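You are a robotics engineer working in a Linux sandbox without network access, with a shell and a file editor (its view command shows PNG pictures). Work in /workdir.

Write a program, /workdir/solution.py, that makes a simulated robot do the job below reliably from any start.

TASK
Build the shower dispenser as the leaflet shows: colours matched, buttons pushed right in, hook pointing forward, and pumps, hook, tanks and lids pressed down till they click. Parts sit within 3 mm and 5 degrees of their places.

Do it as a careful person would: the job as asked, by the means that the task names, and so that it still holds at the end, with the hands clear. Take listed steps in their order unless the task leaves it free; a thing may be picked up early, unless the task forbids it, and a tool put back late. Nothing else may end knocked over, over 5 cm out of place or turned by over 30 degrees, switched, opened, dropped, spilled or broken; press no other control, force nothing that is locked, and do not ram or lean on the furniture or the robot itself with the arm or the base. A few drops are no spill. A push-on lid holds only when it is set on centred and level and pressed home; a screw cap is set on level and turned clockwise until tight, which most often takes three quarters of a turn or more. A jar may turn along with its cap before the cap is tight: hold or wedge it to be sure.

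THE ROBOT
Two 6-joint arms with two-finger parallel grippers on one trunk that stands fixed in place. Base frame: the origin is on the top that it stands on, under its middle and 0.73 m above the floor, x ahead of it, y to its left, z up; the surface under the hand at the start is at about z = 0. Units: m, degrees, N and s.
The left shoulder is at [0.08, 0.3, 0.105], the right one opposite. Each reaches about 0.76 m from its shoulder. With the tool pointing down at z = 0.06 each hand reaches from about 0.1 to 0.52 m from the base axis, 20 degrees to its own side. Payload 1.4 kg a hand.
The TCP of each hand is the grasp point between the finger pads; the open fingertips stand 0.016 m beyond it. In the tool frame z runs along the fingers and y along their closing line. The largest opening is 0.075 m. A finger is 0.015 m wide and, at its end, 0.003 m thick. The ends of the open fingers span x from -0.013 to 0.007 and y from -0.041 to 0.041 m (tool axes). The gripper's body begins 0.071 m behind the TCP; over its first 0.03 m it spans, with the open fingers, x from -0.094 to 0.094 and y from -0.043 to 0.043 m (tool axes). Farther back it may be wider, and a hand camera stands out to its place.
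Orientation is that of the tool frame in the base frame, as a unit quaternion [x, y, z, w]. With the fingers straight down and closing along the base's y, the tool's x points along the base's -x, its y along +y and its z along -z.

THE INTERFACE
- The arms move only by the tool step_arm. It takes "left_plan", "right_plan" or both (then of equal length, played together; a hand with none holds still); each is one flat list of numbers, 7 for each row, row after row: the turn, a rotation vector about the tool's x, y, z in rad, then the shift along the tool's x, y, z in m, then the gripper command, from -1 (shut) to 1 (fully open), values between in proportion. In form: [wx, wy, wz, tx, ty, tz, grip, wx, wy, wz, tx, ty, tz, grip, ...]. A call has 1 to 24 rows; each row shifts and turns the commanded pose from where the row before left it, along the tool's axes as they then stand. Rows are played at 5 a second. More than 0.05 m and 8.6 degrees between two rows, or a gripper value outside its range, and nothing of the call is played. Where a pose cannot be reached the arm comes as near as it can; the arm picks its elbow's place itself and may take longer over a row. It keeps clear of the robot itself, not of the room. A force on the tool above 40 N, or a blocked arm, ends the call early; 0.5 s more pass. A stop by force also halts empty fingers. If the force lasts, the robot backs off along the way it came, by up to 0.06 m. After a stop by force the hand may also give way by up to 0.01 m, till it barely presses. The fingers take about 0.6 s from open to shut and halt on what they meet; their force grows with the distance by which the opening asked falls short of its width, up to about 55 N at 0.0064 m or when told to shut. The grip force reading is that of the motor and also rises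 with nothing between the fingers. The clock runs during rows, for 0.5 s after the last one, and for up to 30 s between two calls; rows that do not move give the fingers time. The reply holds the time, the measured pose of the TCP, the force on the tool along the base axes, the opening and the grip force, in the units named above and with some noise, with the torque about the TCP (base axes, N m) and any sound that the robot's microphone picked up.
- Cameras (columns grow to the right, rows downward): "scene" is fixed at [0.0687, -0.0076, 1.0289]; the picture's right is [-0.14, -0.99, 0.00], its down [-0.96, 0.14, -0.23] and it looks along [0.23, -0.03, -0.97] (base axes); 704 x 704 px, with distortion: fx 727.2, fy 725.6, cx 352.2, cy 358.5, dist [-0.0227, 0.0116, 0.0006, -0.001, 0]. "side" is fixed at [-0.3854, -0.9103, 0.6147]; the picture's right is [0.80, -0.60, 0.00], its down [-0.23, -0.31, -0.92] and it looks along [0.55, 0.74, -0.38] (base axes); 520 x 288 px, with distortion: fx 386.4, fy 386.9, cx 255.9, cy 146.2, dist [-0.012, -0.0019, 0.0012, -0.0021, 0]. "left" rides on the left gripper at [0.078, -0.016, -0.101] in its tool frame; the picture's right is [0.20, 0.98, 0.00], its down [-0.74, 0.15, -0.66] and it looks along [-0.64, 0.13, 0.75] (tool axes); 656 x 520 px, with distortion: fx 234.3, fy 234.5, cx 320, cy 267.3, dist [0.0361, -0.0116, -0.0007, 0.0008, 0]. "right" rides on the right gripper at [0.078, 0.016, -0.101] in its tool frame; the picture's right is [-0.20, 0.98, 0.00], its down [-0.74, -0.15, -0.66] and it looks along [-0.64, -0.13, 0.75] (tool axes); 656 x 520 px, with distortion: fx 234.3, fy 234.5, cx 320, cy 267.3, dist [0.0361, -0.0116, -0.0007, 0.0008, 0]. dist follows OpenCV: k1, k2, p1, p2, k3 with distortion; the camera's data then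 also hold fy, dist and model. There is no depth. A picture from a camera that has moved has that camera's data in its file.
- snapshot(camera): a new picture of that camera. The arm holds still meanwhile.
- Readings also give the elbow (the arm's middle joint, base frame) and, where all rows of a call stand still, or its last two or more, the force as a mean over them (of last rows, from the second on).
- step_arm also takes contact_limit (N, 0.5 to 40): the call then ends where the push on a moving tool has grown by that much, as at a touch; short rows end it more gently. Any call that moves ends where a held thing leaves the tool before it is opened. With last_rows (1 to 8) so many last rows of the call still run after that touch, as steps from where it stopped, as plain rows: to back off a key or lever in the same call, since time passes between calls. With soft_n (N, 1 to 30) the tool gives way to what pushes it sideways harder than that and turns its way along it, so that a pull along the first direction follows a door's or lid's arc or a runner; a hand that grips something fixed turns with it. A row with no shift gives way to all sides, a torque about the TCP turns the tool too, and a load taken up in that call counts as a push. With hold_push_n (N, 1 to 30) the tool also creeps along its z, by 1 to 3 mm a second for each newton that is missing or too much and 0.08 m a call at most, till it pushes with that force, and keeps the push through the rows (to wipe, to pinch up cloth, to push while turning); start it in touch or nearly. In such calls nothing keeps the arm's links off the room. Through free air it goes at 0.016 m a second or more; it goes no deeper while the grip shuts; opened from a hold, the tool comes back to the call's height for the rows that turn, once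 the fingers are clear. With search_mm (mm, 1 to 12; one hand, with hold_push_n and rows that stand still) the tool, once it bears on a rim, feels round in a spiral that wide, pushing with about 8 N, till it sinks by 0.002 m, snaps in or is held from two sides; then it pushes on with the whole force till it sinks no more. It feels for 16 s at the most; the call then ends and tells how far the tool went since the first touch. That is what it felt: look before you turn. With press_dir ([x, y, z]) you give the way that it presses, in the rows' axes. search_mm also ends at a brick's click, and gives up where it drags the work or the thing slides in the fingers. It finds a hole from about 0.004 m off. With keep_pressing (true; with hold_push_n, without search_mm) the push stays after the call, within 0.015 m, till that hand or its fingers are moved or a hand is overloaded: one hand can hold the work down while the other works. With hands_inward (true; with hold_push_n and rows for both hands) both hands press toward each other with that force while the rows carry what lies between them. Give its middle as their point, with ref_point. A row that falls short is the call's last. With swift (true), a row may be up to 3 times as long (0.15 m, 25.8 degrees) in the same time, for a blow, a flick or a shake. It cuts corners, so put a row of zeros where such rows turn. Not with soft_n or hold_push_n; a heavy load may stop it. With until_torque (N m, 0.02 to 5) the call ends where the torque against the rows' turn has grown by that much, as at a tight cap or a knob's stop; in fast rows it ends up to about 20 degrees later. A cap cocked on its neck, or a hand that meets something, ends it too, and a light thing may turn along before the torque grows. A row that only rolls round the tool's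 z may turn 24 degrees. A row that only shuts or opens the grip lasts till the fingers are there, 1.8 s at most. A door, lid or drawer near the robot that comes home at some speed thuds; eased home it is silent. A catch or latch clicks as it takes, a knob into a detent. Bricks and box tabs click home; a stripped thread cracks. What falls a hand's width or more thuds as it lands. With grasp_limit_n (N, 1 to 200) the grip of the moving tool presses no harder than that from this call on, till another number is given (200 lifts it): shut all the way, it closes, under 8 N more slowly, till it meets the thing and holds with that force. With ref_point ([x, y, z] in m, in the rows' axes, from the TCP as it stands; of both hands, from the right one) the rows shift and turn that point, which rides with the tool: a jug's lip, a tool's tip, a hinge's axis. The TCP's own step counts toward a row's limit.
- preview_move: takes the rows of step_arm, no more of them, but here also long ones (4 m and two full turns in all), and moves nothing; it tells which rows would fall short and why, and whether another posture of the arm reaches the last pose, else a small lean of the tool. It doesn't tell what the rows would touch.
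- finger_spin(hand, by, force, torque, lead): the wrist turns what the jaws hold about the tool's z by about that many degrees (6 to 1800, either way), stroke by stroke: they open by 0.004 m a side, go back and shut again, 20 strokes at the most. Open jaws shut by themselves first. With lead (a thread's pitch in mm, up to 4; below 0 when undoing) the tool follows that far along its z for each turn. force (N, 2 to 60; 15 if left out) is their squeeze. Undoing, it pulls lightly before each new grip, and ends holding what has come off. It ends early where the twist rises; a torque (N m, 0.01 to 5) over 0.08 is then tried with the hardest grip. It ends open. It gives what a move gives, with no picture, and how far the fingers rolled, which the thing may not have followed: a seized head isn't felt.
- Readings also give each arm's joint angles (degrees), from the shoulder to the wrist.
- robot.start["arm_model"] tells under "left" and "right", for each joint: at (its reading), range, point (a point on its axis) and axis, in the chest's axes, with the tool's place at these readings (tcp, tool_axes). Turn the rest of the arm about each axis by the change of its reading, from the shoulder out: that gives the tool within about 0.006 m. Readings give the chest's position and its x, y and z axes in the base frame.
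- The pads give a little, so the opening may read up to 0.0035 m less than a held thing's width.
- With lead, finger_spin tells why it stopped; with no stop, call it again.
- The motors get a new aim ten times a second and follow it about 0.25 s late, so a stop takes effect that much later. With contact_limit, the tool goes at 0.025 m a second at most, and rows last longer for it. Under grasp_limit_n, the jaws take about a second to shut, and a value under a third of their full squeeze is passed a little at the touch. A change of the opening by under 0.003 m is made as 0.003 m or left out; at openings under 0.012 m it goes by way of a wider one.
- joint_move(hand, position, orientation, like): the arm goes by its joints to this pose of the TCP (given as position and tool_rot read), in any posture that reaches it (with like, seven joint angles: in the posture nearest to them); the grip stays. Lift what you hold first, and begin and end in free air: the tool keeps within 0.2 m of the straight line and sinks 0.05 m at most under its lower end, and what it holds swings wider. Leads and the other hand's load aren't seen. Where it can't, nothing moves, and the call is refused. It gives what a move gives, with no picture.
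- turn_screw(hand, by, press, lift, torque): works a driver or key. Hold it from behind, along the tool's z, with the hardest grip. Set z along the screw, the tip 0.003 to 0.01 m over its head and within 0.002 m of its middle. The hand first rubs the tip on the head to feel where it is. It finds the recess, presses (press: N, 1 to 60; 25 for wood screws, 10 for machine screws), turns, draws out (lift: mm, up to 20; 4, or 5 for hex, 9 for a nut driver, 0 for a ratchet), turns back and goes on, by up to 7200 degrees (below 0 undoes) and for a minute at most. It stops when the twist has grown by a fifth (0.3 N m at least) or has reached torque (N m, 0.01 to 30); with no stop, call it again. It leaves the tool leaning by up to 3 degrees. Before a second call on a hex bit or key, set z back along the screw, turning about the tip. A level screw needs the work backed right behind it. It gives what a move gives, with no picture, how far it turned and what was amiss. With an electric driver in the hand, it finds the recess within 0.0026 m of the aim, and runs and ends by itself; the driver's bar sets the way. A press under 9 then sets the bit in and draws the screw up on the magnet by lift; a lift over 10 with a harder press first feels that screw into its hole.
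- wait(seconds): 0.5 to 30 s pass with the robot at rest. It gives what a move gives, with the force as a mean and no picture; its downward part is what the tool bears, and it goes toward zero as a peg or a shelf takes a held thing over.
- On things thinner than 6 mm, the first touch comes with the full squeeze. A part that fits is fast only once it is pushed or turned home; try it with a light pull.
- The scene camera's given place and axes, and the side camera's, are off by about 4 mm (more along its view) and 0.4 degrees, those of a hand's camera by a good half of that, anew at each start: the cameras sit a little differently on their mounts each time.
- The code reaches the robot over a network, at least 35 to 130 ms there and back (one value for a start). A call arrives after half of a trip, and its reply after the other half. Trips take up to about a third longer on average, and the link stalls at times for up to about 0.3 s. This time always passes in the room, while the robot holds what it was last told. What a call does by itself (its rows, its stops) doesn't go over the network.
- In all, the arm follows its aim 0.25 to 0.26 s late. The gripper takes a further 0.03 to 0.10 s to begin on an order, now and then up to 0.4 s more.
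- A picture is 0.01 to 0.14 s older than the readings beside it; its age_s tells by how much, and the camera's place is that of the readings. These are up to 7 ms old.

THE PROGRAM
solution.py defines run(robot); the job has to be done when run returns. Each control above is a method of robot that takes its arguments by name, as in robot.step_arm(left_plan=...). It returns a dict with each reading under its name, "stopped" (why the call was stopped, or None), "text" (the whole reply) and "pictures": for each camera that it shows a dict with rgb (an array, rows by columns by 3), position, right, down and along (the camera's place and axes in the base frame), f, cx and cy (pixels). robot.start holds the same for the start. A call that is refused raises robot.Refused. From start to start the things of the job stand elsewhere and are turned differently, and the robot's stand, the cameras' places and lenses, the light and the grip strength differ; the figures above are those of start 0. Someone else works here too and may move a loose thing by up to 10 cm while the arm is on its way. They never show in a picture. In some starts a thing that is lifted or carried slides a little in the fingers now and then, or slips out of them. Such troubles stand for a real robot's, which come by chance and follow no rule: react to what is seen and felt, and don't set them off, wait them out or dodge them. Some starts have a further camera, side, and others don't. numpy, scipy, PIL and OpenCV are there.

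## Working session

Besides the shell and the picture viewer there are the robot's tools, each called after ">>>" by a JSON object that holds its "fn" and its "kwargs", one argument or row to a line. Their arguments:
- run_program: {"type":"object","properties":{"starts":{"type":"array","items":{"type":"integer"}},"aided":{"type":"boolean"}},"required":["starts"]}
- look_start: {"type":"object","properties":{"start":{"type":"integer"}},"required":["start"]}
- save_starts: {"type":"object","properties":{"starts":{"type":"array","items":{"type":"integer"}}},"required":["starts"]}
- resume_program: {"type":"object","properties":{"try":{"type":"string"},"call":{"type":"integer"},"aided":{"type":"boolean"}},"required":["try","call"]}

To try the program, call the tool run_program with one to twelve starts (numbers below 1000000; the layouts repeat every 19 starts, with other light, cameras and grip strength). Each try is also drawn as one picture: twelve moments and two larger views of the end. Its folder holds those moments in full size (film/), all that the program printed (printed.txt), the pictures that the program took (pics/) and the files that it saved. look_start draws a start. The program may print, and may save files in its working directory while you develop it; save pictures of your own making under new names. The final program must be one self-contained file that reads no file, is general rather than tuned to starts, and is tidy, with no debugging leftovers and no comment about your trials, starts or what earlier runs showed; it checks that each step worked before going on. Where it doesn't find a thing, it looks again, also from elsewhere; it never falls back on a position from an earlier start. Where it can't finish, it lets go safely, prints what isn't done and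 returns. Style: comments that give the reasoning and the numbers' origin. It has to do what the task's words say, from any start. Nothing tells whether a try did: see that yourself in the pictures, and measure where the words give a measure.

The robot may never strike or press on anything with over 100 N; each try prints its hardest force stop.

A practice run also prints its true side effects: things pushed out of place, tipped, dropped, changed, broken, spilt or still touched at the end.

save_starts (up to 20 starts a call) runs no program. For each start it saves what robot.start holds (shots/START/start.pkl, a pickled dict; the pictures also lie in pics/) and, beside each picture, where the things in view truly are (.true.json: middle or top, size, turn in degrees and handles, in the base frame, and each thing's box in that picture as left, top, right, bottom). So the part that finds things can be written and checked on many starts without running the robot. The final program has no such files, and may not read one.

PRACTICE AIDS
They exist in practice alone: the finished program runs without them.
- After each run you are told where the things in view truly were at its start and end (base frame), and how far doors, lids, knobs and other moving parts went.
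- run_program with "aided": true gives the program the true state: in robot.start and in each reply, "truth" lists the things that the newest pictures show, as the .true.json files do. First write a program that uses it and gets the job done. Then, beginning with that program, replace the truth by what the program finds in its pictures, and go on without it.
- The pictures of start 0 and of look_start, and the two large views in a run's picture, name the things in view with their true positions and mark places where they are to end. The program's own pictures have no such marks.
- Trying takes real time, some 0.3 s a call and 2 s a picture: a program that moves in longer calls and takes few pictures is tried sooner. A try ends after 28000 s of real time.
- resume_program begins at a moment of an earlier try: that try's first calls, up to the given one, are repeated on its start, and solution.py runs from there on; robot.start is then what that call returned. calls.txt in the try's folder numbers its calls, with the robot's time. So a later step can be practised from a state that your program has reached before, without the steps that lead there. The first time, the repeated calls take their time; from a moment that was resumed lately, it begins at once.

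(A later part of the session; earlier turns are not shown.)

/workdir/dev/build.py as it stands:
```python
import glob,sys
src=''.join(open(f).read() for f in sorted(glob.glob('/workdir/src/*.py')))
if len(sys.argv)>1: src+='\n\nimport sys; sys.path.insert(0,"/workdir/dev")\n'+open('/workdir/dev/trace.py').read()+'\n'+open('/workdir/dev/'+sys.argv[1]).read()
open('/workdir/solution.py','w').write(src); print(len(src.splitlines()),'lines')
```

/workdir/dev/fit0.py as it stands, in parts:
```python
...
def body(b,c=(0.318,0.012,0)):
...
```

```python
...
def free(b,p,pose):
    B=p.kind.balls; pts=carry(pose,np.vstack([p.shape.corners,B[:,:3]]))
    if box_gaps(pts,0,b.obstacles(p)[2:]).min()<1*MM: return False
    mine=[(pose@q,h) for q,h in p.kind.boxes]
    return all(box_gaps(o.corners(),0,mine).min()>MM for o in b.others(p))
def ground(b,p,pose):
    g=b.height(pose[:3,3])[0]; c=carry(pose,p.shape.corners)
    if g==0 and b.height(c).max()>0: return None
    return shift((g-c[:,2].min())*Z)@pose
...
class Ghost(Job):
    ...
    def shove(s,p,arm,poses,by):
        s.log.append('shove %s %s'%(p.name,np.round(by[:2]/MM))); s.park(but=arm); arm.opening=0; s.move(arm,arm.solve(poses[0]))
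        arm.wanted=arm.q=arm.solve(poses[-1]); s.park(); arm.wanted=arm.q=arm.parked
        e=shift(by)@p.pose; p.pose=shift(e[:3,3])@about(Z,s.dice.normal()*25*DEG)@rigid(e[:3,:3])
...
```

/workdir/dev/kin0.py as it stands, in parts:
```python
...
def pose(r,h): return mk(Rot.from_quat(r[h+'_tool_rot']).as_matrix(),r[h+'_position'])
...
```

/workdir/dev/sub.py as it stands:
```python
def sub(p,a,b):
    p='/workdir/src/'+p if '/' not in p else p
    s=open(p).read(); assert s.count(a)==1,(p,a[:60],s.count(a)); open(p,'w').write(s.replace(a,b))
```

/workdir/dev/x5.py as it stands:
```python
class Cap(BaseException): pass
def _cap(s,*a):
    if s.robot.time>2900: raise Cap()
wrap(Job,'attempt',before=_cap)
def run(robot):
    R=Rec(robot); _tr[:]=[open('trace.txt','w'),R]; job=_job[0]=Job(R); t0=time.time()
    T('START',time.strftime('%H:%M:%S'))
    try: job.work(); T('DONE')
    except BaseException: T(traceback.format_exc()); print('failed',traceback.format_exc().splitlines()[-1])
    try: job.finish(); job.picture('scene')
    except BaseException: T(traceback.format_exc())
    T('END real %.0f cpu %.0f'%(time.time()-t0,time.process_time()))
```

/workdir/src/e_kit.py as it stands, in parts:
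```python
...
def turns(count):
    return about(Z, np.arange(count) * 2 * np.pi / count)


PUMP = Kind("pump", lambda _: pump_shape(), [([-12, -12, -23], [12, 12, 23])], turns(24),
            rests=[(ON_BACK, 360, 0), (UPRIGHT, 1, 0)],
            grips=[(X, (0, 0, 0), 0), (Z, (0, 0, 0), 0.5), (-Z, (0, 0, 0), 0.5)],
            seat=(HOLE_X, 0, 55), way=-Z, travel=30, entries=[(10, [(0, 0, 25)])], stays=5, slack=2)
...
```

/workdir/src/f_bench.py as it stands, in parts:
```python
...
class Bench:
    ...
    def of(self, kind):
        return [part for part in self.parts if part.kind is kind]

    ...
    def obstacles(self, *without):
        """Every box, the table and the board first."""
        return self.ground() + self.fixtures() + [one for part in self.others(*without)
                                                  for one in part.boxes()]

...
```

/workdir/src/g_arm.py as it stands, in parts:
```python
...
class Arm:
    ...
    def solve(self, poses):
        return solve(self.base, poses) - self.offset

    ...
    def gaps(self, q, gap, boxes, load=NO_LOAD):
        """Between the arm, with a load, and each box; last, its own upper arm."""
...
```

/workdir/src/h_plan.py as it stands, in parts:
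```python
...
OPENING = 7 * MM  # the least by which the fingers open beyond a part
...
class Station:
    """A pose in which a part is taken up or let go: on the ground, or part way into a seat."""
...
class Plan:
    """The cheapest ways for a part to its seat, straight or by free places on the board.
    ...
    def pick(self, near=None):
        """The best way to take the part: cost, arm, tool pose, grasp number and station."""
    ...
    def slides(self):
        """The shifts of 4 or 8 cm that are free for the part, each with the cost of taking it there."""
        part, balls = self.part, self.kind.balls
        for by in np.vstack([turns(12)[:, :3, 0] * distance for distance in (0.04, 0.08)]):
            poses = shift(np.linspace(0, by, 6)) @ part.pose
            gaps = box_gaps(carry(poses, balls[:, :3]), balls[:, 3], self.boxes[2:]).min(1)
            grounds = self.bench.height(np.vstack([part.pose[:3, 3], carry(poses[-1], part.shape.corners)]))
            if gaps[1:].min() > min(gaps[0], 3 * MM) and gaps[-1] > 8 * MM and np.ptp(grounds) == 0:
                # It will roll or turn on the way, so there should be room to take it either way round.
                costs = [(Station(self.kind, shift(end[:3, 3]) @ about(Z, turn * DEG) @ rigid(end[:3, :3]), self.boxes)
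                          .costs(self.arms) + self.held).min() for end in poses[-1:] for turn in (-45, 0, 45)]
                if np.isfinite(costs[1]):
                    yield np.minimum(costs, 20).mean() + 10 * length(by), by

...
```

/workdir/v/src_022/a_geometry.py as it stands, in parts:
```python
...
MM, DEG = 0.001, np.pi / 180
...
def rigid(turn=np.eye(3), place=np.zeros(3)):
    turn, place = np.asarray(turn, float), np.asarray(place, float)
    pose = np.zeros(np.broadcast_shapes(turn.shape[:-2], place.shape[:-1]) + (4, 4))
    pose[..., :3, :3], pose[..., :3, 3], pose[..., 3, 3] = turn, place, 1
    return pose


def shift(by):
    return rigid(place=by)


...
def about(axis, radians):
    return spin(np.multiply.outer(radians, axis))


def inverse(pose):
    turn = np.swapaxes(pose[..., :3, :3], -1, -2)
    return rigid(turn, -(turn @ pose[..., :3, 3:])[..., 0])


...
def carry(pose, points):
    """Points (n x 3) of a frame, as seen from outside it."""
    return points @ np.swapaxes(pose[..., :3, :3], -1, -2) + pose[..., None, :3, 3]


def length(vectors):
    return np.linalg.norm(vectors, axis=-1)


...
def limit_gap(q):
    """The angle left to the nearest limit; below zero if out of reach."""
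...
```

```bash
cd /workdir/dev; grep -n "TROUBLE\|ADVANCE\|pick pump" ../runs/022_start58/trace.txt | head -30 | cut -c1-200; ls ../runs/022_start58/st | grep state | tr '\n' ' '; cat > t61.py <<'EOF'
import sys; sys.argv+=['mover']
from ghost import *
j=Ghost(112)
for p in j.bench.parts: print(p.name,np.round(carry(inverse(j.bench.body),p.pose[None,:3,3])[0]/MM),np.round(p.pose[:3,2],1))
print(np.round(carry(inverse(j.bench.body),j.bench.leaflet[None,:3,3])/MM))
p=min(j.bench.of(PUMP),key=lambda p:length(p.pose[:2,3]-j.bench.body[:2,3]-[.06,-.06]))
pl=Plan(j.bench,j.arms,p); print(pl.pick()[0]); t=time.time()
print([(round(c,1),np.round(b[:2]/MM)) for c,b in pl.slides()],time.time()-t)
print(pl.shove()[0],time.time()-t)
EOF
python3 t61.py
```

```text
35:  63  201.4 ADVANCE ['pump', 'pump', 'pump']
37:  66  209.7  pick pump [ 89. -42.  24.] up[-1. -0.  0.] cost 4.4 right lean 0 w24 0.8s true [ 88. -42.  24.] tilt 90 yaw -160.0, est-true [ 0.7 -0.5 -0.2]
38:  66  209.7  pick pump [ 98. -96.  24.] up[-1.  0.  0.] cost 6.1 right lean 10 w24 0.8s true [ 97. -96.  24.] tilt 90 yaw -130.0, est-true [ 0.6 -0.3 -0.2]
39:  66  209.7  pick pump [ 171. -223.   12.] up[-1. -0.  0.] cost 4.1 right lean 10 w24 0.8s true [ 170. -222.   12.] tilt 90 yaw 54.0, est-true [ 1.1 -0.6 -0.2]
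40:  66  209.7  pick pump [ 171. -223.   12.] up[-1. -0.  0.] cost 4.1 right lean 10 w24 0.0s true [ 170. -222.   12.] tilt 90 yaw 54.0, est-true [ 1.1 -0.6 -0.2]
43:  69  221.1  pick pump [ 170. -222.   12.] up[-1.   -0.09  0.02] cost 3.7 right lean 10 w24 0.0s true [ 170. -222.   12.] tilt 90 yaw 54.0, est-true [ 0.5 -0.4  0.1]
59:  82  252.3  pick pump [-100.   -0.   24.] up[-1.  0.  0.] cost 1.8 left lean 50 w24 0.0s true [-100.    2.   24.] tilt 90 yaw -120.0, est-true [ 0. -2.  0.]
62:  87  273.9  pick pump [-99.   0.  24.] up[-1. -0.  0.] cost 1.2 left lean 50 w24 0.0s true [-100.    2.   24.] tilt 90 yaw -120.0, est-true [ 1.3 -1.5  0.3]
88: 106  309.1 ADVANCE ['pump', 'pump', 'pump']
99: 117  339.3 ADVANCE ['pump', 'pump']
101: 120  348.0  pick pump [ 89. -42.  24.] up[-1. -0.  0.] cost 4.4 right lean 0 w24 0.8s true [ 88. -42.  24.] tilt 90 yaw -160.0, est-true [ 0.7 -0.5 -0.2]
102: 120  348.0  pick pump [ 98. -96.  24.] up[-1.  0.  0.] cost 6.0 right lean 10 w24 0.9s true [ 97. -96.  24.] tilt 90 yaw -130.0, est-true [ 0.6 -0.3 -0.2]
103: 120  348.0  pick pump [ 89. -42.  24.] up[-1. -0.  0.] cost 4.4 right lean 0 w24 0.0s true [ 88. -42.  24.] tilt 90 yaw -160.0, est-true [ 0.7 -0.5 -0.2]
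106: 123  359.3  pick pump [ 89. -42.  24.] up[-1. -0.  0.] cost 3.8 right lean 0 w24 0.0s true [ 88. -42.  24.] tilt 90 yaw -160.0, est-true [ 1.  -0.4 -0.1]
122: 135  387.6  pick pump [-100.   -0.   24.] up[-1.  0.  0.] cost 1.9 left lean 50 w24 0.0s true [-101.    1.   24.] tilt 90 yaw 60.0, est-true [ 1. -1.  0.]
125: 140  409.3  pick pump [-100.   -0.   24.] up[-1. -0.  0.] cost 1.2 left lean 50 w24 0.0s true [-101.    1.   24.] tilt 90 yaw 60.0, est-true [ 0.9 -1.1  0.3]
153: 159  443.5 ADVANCE ['pump', 'pump']
165: 169  463.8 ADVANCE ['pump']
167: 172  472.2  pick pump [ 98. -96.  24.] up[-1. -0.  0.] cost 4.7 right lean 5 w46 0.9s true [ 97. -96.  24.] tilt 90 yaw -130.0, est-true [ 0.7 -0.1 -0.1]
168: 172  472.2  pick pump [ 98. -96.  24.] up[-1. -0.  0.] cost 4.7 right lean 5 w46 0.0s true [ 97. -96.  24.] tilt 90 yaw -130.0, est-true [ 0.7 -0.1 -0.1]
171: 175  483.5  pick pump [ 61. -45.  24.] up[-1.  0.  0.] cost inf left lean 90 w24 0.0s true [ 59. -45.  24.] tilt 90 yaw -166.0, est-true [ 1.5 -0.1 -0.2]
172: 175  483.5 TROUBLE there is no way to take the pump 
173: 175  483.5 ADVANCE ['pump']
175: 178  493.6  pick pump [ 61. -45.  24.] up[-1.  0.  0.] cost inf left lean 90 w24 0.9s true [ 59. -45.  24.] tilt 90 yaw -166.0, est-true [ 1.5 -0.1 -0.2]
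176: 178  493.6  pick pump [ 61. -45.  24.] up[-1.  0.  0.] cost inf left lean 90 w24 0.9s true [ 59. -45.  24.] tilt 90 yaw -166.0, est-true [ 1.5 -0.1 -0.2]
178: 178  493.6  pick pump [ 61. -45.  24.] up[-1.  0.  0.] cost inf left lean 90 w24 0.8s true [ 59. -45.  24.] tilt 90 yaw -166.0, est-true [ 1.5 -0.1 -0.2]
200: 193  528.3 ADVANCE ['pump']
202: 196  534.7  pick pump [ 61. -45.  24.] up[-1.  0.  0.] cost inf left lean 90 w24 0.8s true [ 59. -45.  24.] tilt 90 yaw -166.0, est-true [ 1.5 -0.1 -0.2]
204: 196  534.7 ADVANCE ['pump']
206: 197  534.7  pick pump [ 61. -45.  24.] up[-1.  0.  0.] cost inf left lean 90 w24 0.8s true [ 59. -45.  24.] tilt 90 yaw -166.0, est-true [ 1.5 -0.1 -0.2]
state_106.pkl state_117.pkl state_159.pkl state_169.pkl state_175.pkl state_193.pkl state_196.pkl state_220.pkl state_223.pkl state_239.pkl state_242.pkl state_257.pkl state_264.pkl state_281.pkl state_284.pkl state_299.pkl state_305.pkl state_322.pkl state_328.pkl state_63.pkl pump [ 62. -64.  24.] [-0.  1.  0.]
pump [-10. 184.  24.] [-0.1 -1.   0. ]
pump [ 138. -243.   24.] [0.3 1.  0. ]
hook [ -47. -176.   20.] [-1.   0.1  0. ]
blue button [ -92. -244.   23.] [0. 0. 1.]
pink button [-104.  149.   23.] [0. 0. 1.]
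green button [-110.  268.   23.] [0. 0. 1.]
blue tank [125.  25.  39.] [ 0.5 -0.9  0. ]
pink tank [113. 260.  39.] [0.9 0.5 0. ]
green tank [ 84. 182.  59.] [0. 0. 1.]
blue lid [-11. 309.  21.] [0. 0. 1.]
pink lid [  65. -283.   21.] [0. 0. 1.]
green lid [ -15. -318.   21.] [0. 0. 1.]
[[183.  70.   0.]]
inf
[(np.float64(4.3), array([40.,  0.])), (np.float64(5.1), array([35., 20.])), (np.float64(4.2), array([ 35., -20.])), (np.float64(4.5), array([ 40., -69.])), (np.float64(4.6), array([ 69., -40.]))] 0.11241030693054199
inf 1.3283898830413818
```

```bash
cd /workdir/dev; python3 - <<'EOF'
from sub import sub
sub('h_plan.py','turns(12)[:, :3, 0] * distance','turns(24)[:, :3, 0] * distance')
EOF
python3 t61.py | tail -2; cat > t62.py <<'EOF'
"""how often is a lone part near the body out of reach, and can it be shoved"""
from ghost import *
import ghost
res=collections.Counter()
for seed in range(int(sys.argv[1]),int(sys.argv[2])):
    j=Ghost(seed%40); b=j.bench; rng=np.random.default_rng(seed+1000)
    p=b.parts[rng.integers(len(b.parts))]
    while True:
        pose=ground(b,p,shift(b.body[:3,3]+([rng.uniform(.05,.1),rng.uniform(-.14,.14),0] if rng.random()<.6 else [rng.uniform(.14,.24),rng.uniform(-.3,.3),0]))@about(Z,rng.uniform(0,7))@rigid(p.pose[:3,:3]))
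        if pose is not None and free(b,p,pose): p.pose=pose; break
    for o in b.parts:
        if o is not p: o.pose=None
    pl=Plan(b,j.arms,p); c=pl.pick()[0]
    if c>12:
        t=time.time(); s=pl.shove(); print(seed,p.name,np.round((pose[:3,3]-b.body[:3,3])/MM),np.round(pose[:3,2],1),'%.1f'%c,'shove %.1f'%s[0],s[3] is not None and np.round(s[3]/MM),'%.0fs'%(time.time()-t),flush=True)
        res['shove' if np.isfinite(s[0]) else 'none']+=1
    else: res['ok']+=1
print(res)
EOF
(timeout 500 python3 t62.py 0 90) > /tmp/g1.txt 2>&1 & (timeout 500 python3 t62.py 90 180) > /tmp/g2.txt 2>&1; wait; cut -c1-200 /tmp/g1.txt /tmp/g2.txt | tail -70
```

```text
[(np.float64(4.3), array([40.,  0.])), (np.float64(4.6), array([39., 10.])), (np.float64(5.1), array([35., 20.])), (np.float64(6.1), array([28., 28.])), (np.float64(4.5), array([ 28., -28.])), (np.float64(4.2), array([ 35., -20.])), (np.float64(4.2), array([ 39., -10.])), (np.float64(4.5), array([ 40., -69.])), (np.float64(4.5), array([ 57., -57.])), (np.float64(4.6), array([ 69., -40.]))] 0.23377370834350586
inf 2.7695486545562744
24 blue tank [ 220. -235.   27.] [ 0.4 -0.9  0. ] inf shove inf False 1s
27 pink tank [76. 82. 39.] [ 0.2 -1.   0. ] inf shove 4.9 [21. 77.  0.] 2s
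40 hook [ 73. -10.  34.] [0. 0. 1.] inf shove 2.9 [10. 39.  0.] 6s
54 hook [ 66. -32.  34.] [0. 0. 1.] inf shove 4.3 [20. 35.  0.] 5s
59 pink tank [ 214. -253.   27.] [ 1. -0.  0.] inf shove 5.2 [ 57. -57.   0.] 2s
68 pump [157.   9.  12.] [-0. -1.  0.] inf shove inf False 0s
71 green tank [80. 30. 39.] [-0.1  1.   0. ] inf shove 4.7 [ 21. -77.   0.] 2s
77 green tank [  60. -109.   39.] [0.7 0.7 0. ] inf shove 6.0 [ -0. -80.   0.] 1s
80 blue tank [76. 15. 39.] [-0.2  1.   0. ] inf shove 5.0 [ 21. -77.   0.] 2s
85 blue tank [86.  3. 39.] [ 0. -1.  0.] inf shove 3.9 [ 21. -77.   0.] 2s
Counter({'ok': 80, 'shove': 8, 'none': 2})
100 green button [ 65. -66.  23.] [0. 0. 1.] 13.3 shove 15.4 [10. 39.  0.] 4s
114 pump [ 160. -107.   12.] [-0.4 -0.9  0. ] inf shove inf False 0s
123 hook [ 57. -10.  34.] [0. 0. 1.] inf shove 5.3 [21. 77.  0.] 7s
126 hook [ 65. -15.  34.] [0. 0. 1.] inf shove 4.1 [20. 35.  0.] 6s
174 pink tank [ 237. -260.   27.] [ 0.3 -1.   0. ] inf shove 7.1 [ 21. -77.   0.] 1s
Counter({'ok': 85, 'shove': 4, 'none': 1})
```

```bash
cd /workdir/dev; cat > t63.py <<'EOF'
from ghost import *
for seed in (68,114):
    j=Ghost(seed%40); b=j.bench; rng=np.random.default_rng(seed+1000)
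    p=b.parts[rng.integers(len(b.parts))]
    while True:
        pose=ground(b,p,shift(b.body[:3,3]+([rng.uniform(.05,.1),rng.uniform(-.14,.14),0] if rng.random()<.6 else [rng.uniform(.14,.24),rng.uniform(-.3,.3),0]))@about(Z,rng.uniform(0,7))@rigid(p.pose[:3,:3]))
        if pose is not None and free(b,p,pose): p.pose=pose; break
    for o in b.parts:
        if o is not p: o.pose=None
    print(b.body[:3,3],np.round(carry(inverse(b.body),b.leaflet[None,:3,3])/MM), np.round(carry(inverse(b.leaflet),pose[None,:3,3])/MM))
    st=Station(p.kind,p.pose,b.obstacles(p))
    for arm in j.arms:
        tools=(st.pose@p.kind.twins@p.kind.grasps[:,None]); W=np.broadcast_to(p.kind.widths[:,None],tools.shape[:2]).ravel(); tools=tools.reshape(-1,4,4)
        ok=(abs(tools[:,2,1])<.35)&(tools[:,2,2]<.1); tools=tools[ok]; W=W[ok]; q=arm.solve(tools); ok=limit_gap(q)>2*DEG; q=q[ok]; W=W[ok]; tools=tools[ok]
        if not len(q): continue
        g=arm.gaps(q,W+OPENING,st.boxes)
        for k in np.argsort(-g.min(1))[:3]: print(arm.hand,W[k],np.round(tools[k,:3,2],2),np.round(g[k]/MM))
EOF
python3 t63.py
```

```text
[ 0.32 -0.04  0.  ] [[184.  65.   0.]] [[-28. -56.  -2.]]
left 0.024 [ 0.23 -0.35 -0.91] [  0.  -6.  54.  37.  71.  98.   5. 265. 282. 260. 354. 224.]
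left 0.024 [-0.02 -0.5  -0.87] [  4.  -6.  76.  70.  81. 118.   3. 295. 315. 276. 389. 216.]
left 0.024 [-0.03 -0.64 -0.77] [  4.  -6.  74.  61.  74. 123.   3. 298. 319. 264. 401. 224.]
right 0.046 [ 0.17 -0.01 -0.98] [  5.   5.  23.  -5.  79. 112.  -1. 305. 326. 364. 284. 176.]
right 0.024 [ 0.26 -0.01 -0.97] [  1.  -5.  53.  42.  70.  86.   6. 267. 286. 372. 271. 193.]
right 0.024 [ 0.26  0.33 -0.91] [  0.  -6.  52.  35.  85.  63.   5. 277. 291. 387. 246. 226.]
[ 0.32 -0.04  0.  ] [[183. -14.   0.]] [[-28. -93.  -2.]]
left 0.024 [ 0.1  -0.41 -0.91] [ -0.  -3.  70.  55.  77.  -9. 276. 296. 283. 338. 223.]
left 0.024 [-0.04 -0.67 -0.74] [ -0.  -4.  66.  48.  74. -12. 267. 286. 282. 334. 231.]
left 0.024 [ 0.03 -0.55 -0.84] [ -1.  -3.  75.  61.  80. -25. 284. 303. 279. 351. 228.]
right 0.046 [ 0.24 -0.09 -0.97] [  5.   0.  19.   2.  60.   5. 324. 339. 431. 258. 213.]
right 0.024 [ 0.18  0.47 -0.87] [  4.  -2.  68.  72.  74.   5. 332. 347. 503. 241. 225.]
right 0.024 [ 0.12  0.32 -0.94] [  4.  -3.  72.  73.  78.   4. 332. 349. 495. 253. 216.]
```

```bash
cd /workdir/dev; cat scenes.py | head -20; (time timeout 570 python3 scenes.py) 2>&1 | tail -30 | cut -c1-220
```

```text
"""detection on all first scene pictures"""
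from load import *
from multiprocessing import Pool
def one(e):
    name,p0,pic,T=e; pic=dict(pic,rgb=cv2.imdecode(pic['rgb'],1)); b=Bench(); v=View(pic,given_pose(p0))
    if not b.find_body(v): return name,'NO BODY',[]
    f=b.locate(v,spread(0.5,[5,5,8]),v.pose); v.pose=b.body@inverse(f.pose)@v.pose; b.find_surroundings(v); b.review(v,False)
    B=np.array([t for t in T if t['name']=='dispenser body'][0]['centre'])*[1,1,0]; bad=[]; sc=[]
    for p in b.parts:
        nm={'pump':'pump unit','hook':'flannel hook'}.get(p.kind.name)
        c=[t for t in T if t['name']==nm or (p.colour and t['name'].startswith(p.colour) and t['name'].endswith(p.kind.name))]
        if p.pose is None: bad.append('%s missing%s'%(p.name,'' if c else '(hidden)')); continue
        x=carry(inverse(b.body)@p.pose,np.array([[-0.0125,0,0.0015]])*(p.kind is HOOK))[0]
        e=min([length(np.array(t['centre'])-B-x) for t in c],default=9); sc.append(max(p.debug) if isinstance(p.debug,list) else p.debug)
        if e>9*MM: bad.append('%s off %.0f (%s)'%(p.name,e/MM,p.debug))
    return name,bad,sc
if __name__=='__main__':
    cv2.setNumThreads(1); S=[e for e in pickle.load(open('scenes.pkl','rb')) if len(sys.argv)<2 or any(e[0].endswith('t'+a) for a in sys.argv[1:])]
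    with Pool(2) as P: res=P.map(one,S)
    for n,bad,sc in res:
016_start35 ['pump missing', 'pump missing', 'blue button missing', 'pink lid off 10 ([np.float64(0.64), np.float64(0.64)])']
018_start35 ['pump missing', 'pump missing', 'blue button missing', 'pink lid off 10 ([np.float64(0.65), np.float64(0.65)])']
018_start47 ['pump missing', 'pink tank missing']
019_start35 ['pump missing', 'pump missing', 'blue button missing', 'pink lid off 11 ([np.float64(0.67), np.float64(0.67)])']
019_start47 ['pump missing', 'pink tank missing']
020_start24 ['blue button missing']
020_start35 ['pump missing', 'pump missing', 'blue button missing', 'pink lid off 10 ([np.float64(0.66), np.float64(0.66), np.float64(0.64)])']
022_start66 ['pink tank missing']
022_start68 ['pump missing']
022_start71 ['green button missing']
022_start75 ['pump missing', 'pump missing']
34 scenes; score percentiles [0.47 0.56 0.71 0.81]

real	3m21.382s
user	6m7.131s
sys	0m0.802s
```

```bash
cd /workdir/dev; python3 build.py x5.py; python3 lint.py 2>&1 | tail; rm -rf ../v/src_023; cp -r ../src ../v/src_023; df -h /workdir | tail -1
```

```text
2309 lines
unused local back in hand_balls
unused local kind in of
unused local without in others
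unused local taken in seats
unused local self in costs
unused local arm in boxes
unused local self in hover
unused local self in report
unused attr debug
long lines 0 of 2217
/dev/vda        252G  5.8G   76G   8% /
```

>>> {"fn": "run_program", "kwargs": {
  "starts": [58,75,80,68,61,81,82,83,84,85,86,87],
  "aided": true
}}

```text
start 58: the program ran to its end; ended at 3059 s after 1635 calls; force stops 3, the hardest at 40 N; side effects: none; picture: runs/023_start58/film.png
truly, at the start (base frame, m): blue push button middle [0.226, -0.324, 0.023], turned -95.0 degrees; pink push button middle [0.218, 0.113, 0.023], turned -90.0 degrees; green push button middle [0.252, 0.262, 0.023], turned -32.0 degrees; pump unit middle [0.415, -0.134, 0.024], turned -130.0 degrees; blue shampoo tank middle [0.42, -0.199, 0.039], turned -2.0 degrees; blue tank lid middle [0.322, 0.28, 0.021], turned -90.0 degrees; pump unit middle [0.406, -0.08, 0.024], turned -160.0 degrees; pink conditioner tank middle [0.455, 0.279, 0.039], turned -35.0 degrees; pink tank lid middle [0.352, -0.407, 0.016], turned -162.0 degrees; pump unit middle [0.488, -0.26, 0.012], turned 54.0 degrees; green body wash tank middle [0.393, 0.173, 0.039], turned 174.0 degrees; green tank lid middle [0.308, -0.319, 0.021], turned 180.0 degrees; flannel hook middle [0.277, -0.196, 0.02], turned -80.0 degrees; small yellow t-shirt middle [0.407, 0.479, 0.028], its own corners (two of the hem, then the upper outer ends) [[0.344, 0.497, 0.002], [0.373, 0.41, 0.002], [0.403, 0.383, 0.001], [0.363, 0.561, 0.001]], the middle of its top edge [0.507, 0.458, 0.002], 20% lying open; dispenser body middle [0.318, -0.038, 0.057], turned -90.0 degrees; brown work board middle [0.322, -0.025, 0.01],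 turned -90.0 degrees
truly, at the end (base frame, m): blue push button middle [0.279, 0.038, 0.037], turned 90.0 degrees; pink push button middle [0.279, -0.025, 0.037], turned -90.0 degrees; green push button middle [0.279, -0.089, 0.037], turned -90.0 degrees; pump unit middle [0.324, -0.089, 0.055], turned 171.0 degrees; blue shampoo tank middle [0.324, 0.039, 0.11], turned 90.0 degrees; blue tank lid middle [0.317, 0.166, 0.021], turned 123.0 degrees; pump unit middle [0.324, 0.039, 0.055], turned -134.0 degrees; pink conditioner tank middle [0.324, -0.025, 0.11], turned -89.0 degrees; pink tank lid middle [0.324, -0.025, 0.161], turned -88.0 degrees; green body wash tank middle [0.324, -0.089, 0.11], turned -89.0 degrees; green tank lid middle [0.342, -0.254, 0.021], turned -119.0 degrees; flannel hook middle [0.309, -0.136, 0.062], turned -90.0 degrees
Setback: the right arm was stopped (stopped in row 5 (right hand): the force on the tool passed its limit at 40 N (the readings are from after the stop); the commanded pose is now the measured one).
Setback: the right arm was stopped (stopped in row 4 (right hand): the force on the tool passed its limit at 40 N (the readings are from after the stop); the commanded pose is now the measured one).
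Setback: the right arm was stopped (stopped in row 4 (right hand): the force on the tool passed its limit at 40 N (the readings are from after the stop); the commanded pose is now the measured one).
The pink lid is down, but no click was heard.
Setback: the right arm is held up.
Setback: the right arm is held up.
Setback: the right arm is held up.
Setback: the left arm is held up.
Setback: the blue lid does not go into its seat.
Setback: the blue lid does not go into its seat.
Setback: the blue lid does not go into its seat.
Setback: the blue lid does not go into its seat.
Setback: the blue lid does not go into its seat.
Setback: the blue lid does not go into its seat.
Setback: the blue lid does not go into its seat.
failed <run_path>.Cap
Not done: blue lid, green lid.

start 75: the program ran to its end; ended at 1521 s after 655 calls; force stops 0; side effects: none; picture: runs/023_start75/film.png
truly, at the start (base frame, m): blue push button middle [0.147, -0.228, 0.023], turned 138.0 degrees; pink push button middle [0.206, 0.229, 0.023], turned 164.0 degrees; green push button middle [0.15, 0.329, 0.023], turned -23.0 degrees; pump unit middle [0.434, 0.247, 0.012], turned 0.0 degrees; blue shampoo tank middle [0.355, -0.114, 0.039], turned 136.0 degrees; blue tank lid middle [0.272, 0.38, 0.021], turned -90.0 degrees; pump unit middle [0.34, 0.149, 0.024], turned -162.0 degrees; pink conditioner tank middle [0.355, 0.318, 0.039], turned -22.0 degrees; pink tank lid middle [0.393, -0.239, 0.021], turned 128.0 degrees; pump unit middle [0.427, -0.171, 0.017], turned -26.0 degrees; green body wash tank middle [0.323, 0.224, 0.039], turned -36.0 degrees; green tank lid middle [0.263, -0.272, 0.021], turned -92.0 degrees; flannel hook middle [0.228, -0.125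, 0.02], turned -122.0 degrees; dispenser leaflet middle [0.542, 0.075, 0.133], turned -90.0 degrees; dispenser body middle [0.268, 0.062, 0.057], turned -90.0 degrees; brown work board middle [0.272, 0.075, 0.01], turned -90.0 degrees
truly, at the end (base frame, m): blue push button middle [0.23, 0.138, 0.037], turned -90.0 degrees; pink push button middle [0.23, 0.074, 0.037], turned 90.0 degrees; green push button middle [0.231, 0.011, 0.037], turned 90.0 degrees; pump unit middle [0.275, 0.139, 0.055], turned -63.0 degrees; blue shampoo tank middle [0.275, 0.139, 0.11], turned 89.0 degrees; blue tank lid middle [0.275, 0.139, 0.16], turned 90.0 degrees; pump unit middle [0.275, 0.075, 0.055], turned 168.0 degrees; pink conditioner tank middle [0.275, 0.075, 0.11], turned 180.0 degrees; pink tank lid middle [0.275, 0.075, 0.16], turned -179.0 degrees; pump unit middle [0.276, 0.011, 0.055], turned 158.0 degrees; green body wash tank middle [0.276, 0.011, 0.11], turned -90.0 degrees; green tank lid middle [0.276, 0.011, 0.16], turned 179.0 degrees; flannel hook middle [0.26, -0.036, 0.062], turned -90.0 degrees; small yellow t-shirt middle [0.357, 0.579, 0.028], its own corners (two of the hem, then the upper outer ends) [[0.294, 0.597, 0.002], [0.323, 0.51, 0.002], [0.353, 0.483, 0.001], [0.313, 0.661, 0.001]], the middle of its top edge [0.457, 0.558, 0.002], 20% lying open
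The dispenser is built.

start 80: the program ran to its end; ended at 2960 s after 1528 calls; force stops 5, the hardest at 40 N; side effects: none; picture: runs/023_start80/film.png
truly, at the start (base frame, m): blue push button middle [0.237, -0.235, 0.023], turned -90.0 degrees; pink push button middle [0.237, 0.148, 0.023], turned 145.0 degrees; green push button middle [0.223, 0.231, 0.023], turned 12.0 degrees; pump unit middle [0.343, 0.172, 0.024], turned -130.0 degrees; blue shampoo tank middle [0.412, -0.175, 0.06], turned -90.0 degrees; blue tank lid middle [0.322, 0.33, 0.021], turned -90.0 degrees; pump unit middle [0.472, 0.328, 0.018], turned 26.0 degrees; pink conditioner tank middle [0.406, 0.328, 0.039], turned -82.0 degrees; pink tank lid middle [0.439, -0.302, 0.021], turned -179.0 degrees; pump unit middle [0.462, -0.115, 0.024], turned -93.0 degrees; green body wash tank middle [0.446, 0.207, 0.039], turned 9.0 degrees; green tank lid middle [0.33, -0.272, 0.021], turned -78.0 degrees; flannel hook middle [0.267, -0.168, 0.02], turned -72.0 degrees; small yellow t-shirt middle [0.407, 0.529, 0.028], its own corners (two of the hem, then the upper outer ends) [[0.344, 0.547, 0.002], [0.373, 0.46, 0.002], [0.403, 0.433, 0.001], [0.363, 0.611, 0.001]], the middle of its top edge [0.507, 0.508, 0.002], 20% lying open; brown work board middle [0.322, 0.025, 0.01], turned -90.0 degrees; dispenser body middle [0.318, 0.012, 0.057], turned -90.0 degrees
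truly, at the end (base frame, m): blue push button middle [0.28, 0.088, 0.037], turned -90.0 degrees; pink push button middle [0.28, 0.024, 0.037], turned 90.0 degrees; green push button middle [0.28, -0.039, 0.037], turned -90.0 degrees; pump unit middle [0.325, 0.025, 0.055], turned 167.0 degrees; blue shampoo tank middle [0.325, 0.089, 0.11], turned -90.0 degrees; blue tank lid middle [0.325, 0.089, 0.16], turned 90.0 degrees; pump unit middle [0.325, 0.089, 0.055], turned -169.0 degrees; pink conditioner tank middle [0.325, 0.025, 0.11], turned 90.0 degrees; pink tank lid middle [0.314, 0.209, 0.021], turned 91.0 degrees; pump unit middle [0.325, -0.039, 0.055], turned -120.0 degrees; green body wash tank middle [0.325, -0.039, 0.11], turned -90.0 degrees; green tank lid middle [0.331, -0.038, 0.166], turned 92.0 degrees; flannel hook middle [0.309, -0.086, 0.062], turned -90.0 degrees
Setback: the right arm was stopped (stopped in row 2 (right hand): the force on the tool passed its limit at 40 N (the readings are from after the stop); the commanded pose is now the measured one).
Setback: the right arm was stopped (stopped in row 5 (right hand): the force on the tool passed its limit at 40 N (the readings are from after the stop); the commanded pose is now the measured one).
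Setback: the right arm was stopped (stopped in row 4 (right hand): the force on the tool passed its limit at 40 N (the readings are from after the stop); the commanded pose is now the measured one).
Setback: the right arm was stopped (stopped in row 4 (right hand): the force on the tool passed its limit at 40 N (the readings are from after the stop); the commanded pose is now the measured one).
Setback: the right arm was stopped (stopped in row 5 (right hand): the force on the tool passed its limit at 40 N (the readings are from after the stop); the commanded pose is now the measured one).
Setback: the green lid is not in its seat.
Setback: the pink lid does not go into its seat.
Setback: the pink lid does not go into its seat.
Setback: the pink lid does not go into its seat.
Setback: the pink lid does not go into its seat.
Setback: the pink lid does not go into its seat.
Setback: the pink lid does not go into its seat.
Setback: the pink lid does not go into its seat.
failed <run_path>.Cap
Not done: pink lid, green lid.

start 68: the program ran to its end; ended at 1674 s after 737 calls; force stops 6, the hardest at 42 N; side effects: none; picture: runs/023_start68/film.png
truly, at the start (base frame, m): blue push button middle [0.164, -0.175, 0.023], turned -57.0 degrees; pink push button middle [0.157, 0.204, 0.023], turned 168.0 degrees; green push button middle [0.146, 0.36, 0.023], turned 170.0 degrees; pump unit middle [0.332, 0.011, 0.024], turned -76.0 degrees; blue shampoo tank middle [0.332, -0.11, 0.039], turned 9.0 degrees; blue tank lid middle [0.272, 0.38, 0.021], turned -90.0 degrees; pump unit middle [0.452, 0.314, 0.012], turned 19.0 degrees; pink conditioner tank middle [0.357, 0.322, 0.039], turned 141.0 degrees; pink tank lid middle [0.332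, -0.279, 0.021], turned -6.0 degrees; pump unit middle [0.478, -0.211, 0.012], turned 54.0 degrees; green body wash tank middle [0.366, 0.216, 0.039], turned -96.0 degrees; green tank lid middle [0.272, -0.2, 0.021], turned -90.0 degrees; flannel hook middle [0.184, -0.115, 0.036], turned -90.0 degrees; dispenser leaflet middle [0.542, 0.061, 0.133], turned -92.0 degrees; dispenser body middle [0.268, 0.062, 0.057], turned -90.0 degrees; brown work board middle [0.272, 0.075, 0.01], turned -90.0 degrees
truly, at the end (base frame, m): blue push button middle [0.23, 0.138, 0.037], turned 90.0 degrees; pink push button middle [0.23, 0.075, 0.037], turned 90.0 degrees; green push button middle [0.23, 0.011, 0.037], turned -90.0 degrees; pump unit middle [0.275, 0.075, 0.055], turned 26.0 degrees; blue shampoo tank middle [0.275, 0.139, 0.11], turned 90.0 degrees; blue tank lid middle [0.28, 0.133, 0.166], turned 90.0 degrees; pump unit middle [0.275, 0.139, 0.055], turned 173.0 degrees; pink conditioner tank middle [0.275, 0.075, 0.11], turned -180.0 degrees; pink tank lid middle [0.275, 0.075, 0.16], turned -90.0 degrees; pump unit middle [0.275, 0.011, 0.055], turned 131.0 degrees; green body wash tank middle [0.275, 0.011, 0.11], turned -90.0 degrees; green tank lid middle [0.275, 0.011, 0.16], turned -90.0 degrees; flannel hook middle [0.26, -0.036, 0.062], turned -90.0 degrees; small yellow t-shirt middle [0.357, 0.579, 0.028], its own corners (two of the hem, then the upper outer ends) [[0.294, 0.597, 0.002], [0.323, 0.51, 0.002], [0.353, 0.483, 0.001], [0.313, 0.661, 0.001]], the middle of its top edge [0.457, 0.558, 0.002], 20% lying open
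Setback: the left arm was stopped (stopped in row 3 (left hand): the force on the tool passed its limit at 40 N (the readings are from after the stop); the commanded pose is now the measured one).
Setback: the left arm was stopped (stopped in row 5 (left hand): the force on the tool passed its limit at 40 N (the readings are from after the stop); the commanded pose is now the measured one).
Setback: the left arm was stopped (stopped in row 3 (left hand): the force on the tool passed its limit at 42 N (the readings are from after the stop); the commanded pose is now the measured one).
Setback: the left arm was stopped (stopped in row 5 (left hand): the force on the tool passed its limit at 40 N (the readings are from after the stop); the commanded pose is now the measured one).
Setback: the left arm was stopped (stopped in row 5 (left hand): the force on the tool passed its limit at 40 N (the readings are from after the stop); the commanded pose is now the measured one).
Setback: the left arm was stopped (stopped in row 3 (left hand): the force on the tool passed its limit at 40 N (the readings are from after the stop); the commanded pose is now the measured one).
The blue lid is down, but no click was heard.
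The dispenser is built.

start 61: the program ran to its end; ended at 2158 s after 1047 calls; force stops 5, the hardest at 40 N; side effects: none; picture: runs/023_start61/film.png
truly, at the start (base frame, m): blue push button middle [0.237, -0.235, 0.023], turned -90.0 degrees; pink push button middle [0.237, 0.148, 0.023], turned 145.0 degrees; green push button middle [0.223, 0.231, 0.023], turned 12.0 degrees; pump unit middle [0.343, 0.172, 0.024], turned -130.0 degrees; blue shampoo tank middle [0.412, -0.175, 0.06], turned -90.0 degrees; blue tank lid middle [0.322, 0.33, 0.021], turned -90.0 degrees; pump unit middle [0.472, 0.328, 0.018], turned 26.0 degrees; pink conditioner tank middle [0.406, 0.328, 0.039], turned -82.0 degrees; pink tank lid middle [0.439, -0.302, 0.021], turned -179.0 degrees; pump unit middle [0.462, -0.115, 0.024], turned -93.0 degrees; green body wash tank middle [0.446, 0.207, 0.039], turned 9.0 degrees; green tank lid middle [0.33, -0.272, 0.021], turned -78.0 degrees; flannel hook middle [0.267, -0.168, 0.02], turned -72.0 degrees; small yellow t-shirt middle [0.407, 0.529, 0.028], its own corners (two of the hem, then the upper outer ends) [[0.344, 0.547, 0.002], [0.373, 0.46, 0.002], [0.403, 0.433, 0.001], [0.363, 0.611, 0.001]], the middle of its top edge [0.507, 0.508, 0.002], 20% lying open; brown work board middle [0.322, 0.025, 0.01], turned -90.0 degrees; dispenser body middle [0.318, 0.012, 0.057], turned -90.0 degrees
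truly, at the end (base frame, m): blue push button middle [0.28, 0.088, 0.037], turned -90.0 degrees; pink push button middle [0.281, 0.024, 0.037], turned 90.0 degrees; green push button middle [0.281, -0.039, 0.037], turned 90.0 degrees; pump unit middle [0.326, 0.025, 0.055], turned 173.0 degrees; blue shampoo tank middle [0.325, 0.089, 0.11], turned -90.0 degrees; blue tank lid middle [0.325, 0.089, 0.16], turned 90.0 degrees; pump unit middle [0.326, -0.039, 0.055], turned -158.0 degrees; pink conditioner tank middle [0.326, 0.025, 0.11], turned 90.0 degrees; pink tank lid middle [0.326, 0.025, 0.16], turned 90.0 degrees; pump unit middle [0.325, 0.089, 0.055], turned -103.0 degrees; green body wash tank middle [0.326, -0.039, 0.11], turned -89.0 degrees; green tank lid middle [0.332, -0.042, 0.166], turned 90.0 degrees; flannel hook middle [0.31, -0.086, 0.062], turned -90.0 degrees
Setback: the hook does not go into its seat.
Setback: the right arm was stopped (stopped in row 4 (right hand): the force on the tool passed its limit at 40 N (the readings are from after the stop); the commanded pose is now the measured one).
Setback: the right arm was stopped (stopped in row 3 (right hand): the force on the tool passed its limit at 40 N (the readings are from after the stop); the commanded pose is now the measured one).
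Setback: the right arm was stopped (stopped in row 3 (right hand): the force on the tool passed its limit at 40 N (the readings are from after the stop); the commanded pose is now the measured one).
Setback: the right arm was stopped (stopped in row 4 (right hand): the force on the tool passed its limit at 40 N (the readings are from after the stop); the commanded pose is now the measured one).
Setback: the right arm was stopped (stopped in row 4 (right hand): the force on the tool passed its limit at 40 N (the readings are from after the stop); the commanded pose is now the measured one).
Setback: the green lid is not in its seat.
Setback: the left arm was stopped (stopped in row 5 (left hand): the arm was blocked (hand on something outside); the commanded pose is now the measured one).
failed <run_path>.Trouble: the green lid does not go home
Not done: green lid.

start 81: the program ran to its end; ended at 2603 s after 1263 calls; force stops 14, the hardest at 43 N; side effects: none; picture: runs/023_start81/film.png
truly, at the start (base frame, m): blue push button middle [0.186, -0.42, 0.023], turned -8.0 degrees; pink push button middle [0.227, 0.078, 0.023], turned 151.0 degrees; green push button middle [0.237, 0.185, 0.023], turned -90.0 degrees; pump unit middle [0.474, 0.017, 0.018], turned 42.0 degrees; blue shampoo tank middle [0.401, -0.286, 0.039], turned -94.0 degrees; blue tank lid middle [0.309, 0.22, 0.021], turned 88.0 degrees; pump unit middle [0.438, -0.135, 0.024], turned -129.0 degrees; pink conditioner tank middle [0.434, 0.187, 0.039], turned -82.0 degrees; pink tank lid middle [0.398, -0.418, 0.021], turned 116.0 degrees; pump unit middle [0.322, -0.265, 0.035], turned -90.0 degrees; green body wash tank middle [0.412, 0.105, 0.06],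 turned -90.0 degrees; green tank lid middle [0.322, -0.35, 0.021], turned -90.0 degrees; flannel hook middle [0.276, -0.257, 0.02], turned 73.0 degrees; small yellow t-shirt middle [0.407, 0.429, 0.028], its own corners (two of the hem, then the upper outer ends) [[0.344, 0.447, 0.002], [0.373, 0.36, 0.002], [0.403, 0.333, 0.001], [0.363, 0.511, 0.001]], the middle of its top edge [0.507, 0.408, 0.002], 20% lying open; dispenser body middle [0.318, -0.088, 0.057], turned -90.0 degrees; brown work board middle [0.322, -0.075, 0.01], turned -90.0 degrees
truly, at the end (base frame, m): blue push button middle [0.281, -0.012, 0.037], turned 90.0 degrees; pink push button middle [0.281, -0.075, 0.037], turned 90.0 degrees; green push button middle [0.281, -0.139, 0.037], turned -90.0 degrees; pump unit middle [0.326, -0.075, 0.055], turned -129.0 degrees; blue shampoo tank middle [0.326, -0.011, 0.11], turned -180.0 degrees; blue tank lid middle [0.328, -0.013, 0.166], turned 178.0 degrees; pump unit middle [0.326, -0.011, 0.055], turned -151.0 degrees; pink conditioner tank middle [0.326, -0.075, 0.11], turned -90.0 degrees; pink tank lid middle [0.332, -0.071, 0.166], turned -90.0 degrees; pump unit middle [0.326, -0.139, 0.055], turned 64.0 degrees; green body wash tank middle [0.326, -0.139, 0.11], turned -90.0 degrees; green tank lid middle [0.332, -0.13, 0.166], turned -88.0 degrees; flannel hook middle [0.31, -0.186, 0.062], turned -90.0 degrees
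): the force on the tool passed its limit at 41 N (the readings are from after the stop); the commanded pose is now the measured one).
Setback: the right arm was stopped (stopped in row 4 (right hand): the force on the tool passed its limit at 43 N (the readings are from after the stop); the commanded pose is now the measured one).
Setback: the right arm was stopped (stopped in row 2 (right hand): the force on the tool passed its limit at 41 N (the readings are from after the stop); the commanded pose is now the measured one).
Setback: the right arm was stopped (stopped in row 5 (right hand): the force on the tool passed its limit at 40 N (the readings are from after the stop); the commanded pose is now the measured one).
The pink lid is down, but no click was heard.
Setback: the green lid does not go into its seat.
Setback: the right arm was stopped (stopped in row 2 (right hand): the force on the tool passed its limit at 40 N (the readings are from after the stop); the commanded pose is now the measured one).
Setback: the right arm was stopped (stopped in row 3 (right hand): the force on the tool passed its limit at 42 N (the readings are from after the stop); the commanded pose is now the measured one).
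Setback: the right arm was stopped (stopped in row 4 (right hand): the force on the tool passed its limit at 42 N (the readings are from after the stop); the commanded pose is now the measured one).
Setback: the right arm was stopped (stopped in row 4 (right hand): the force on the tool passed its limit at 40 N (the readings are from after the stop); the commanded pose is now the measured one).
Setback: the right arm was stopped (stopped in row 2 (right hand): the force on the tool passed its limit at 40 N (the readings are from after the stop); the commanded pose is now the measured one).
The green lid is down, but no click was heard.
Setback: the left arm was stopped (stopped in row 5 (left hand): the arm was blocked (hand on something outside); the commanded pose is now the measured one).
Setback: the left arm was stopped (stopped in row 5 (left hand): the force on the tool passed its limit at 40 N (the readings are from after the stop); the commanded pose is now the measured one).
Setback: the left arm was stopped (stopped in row 4 (left hand): the force on the tool passed its limit at 40 N (the readings are from after the stop); the commanded pose is now the measured one).
failed <run_path>.Trouble: the blue lid does not go home
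Not done: blue lid.

start 82: the program ran to its end; ended at 1676 s after 719 calls; force stops 0; side effects: none; picture: runs/023_start82/film.png
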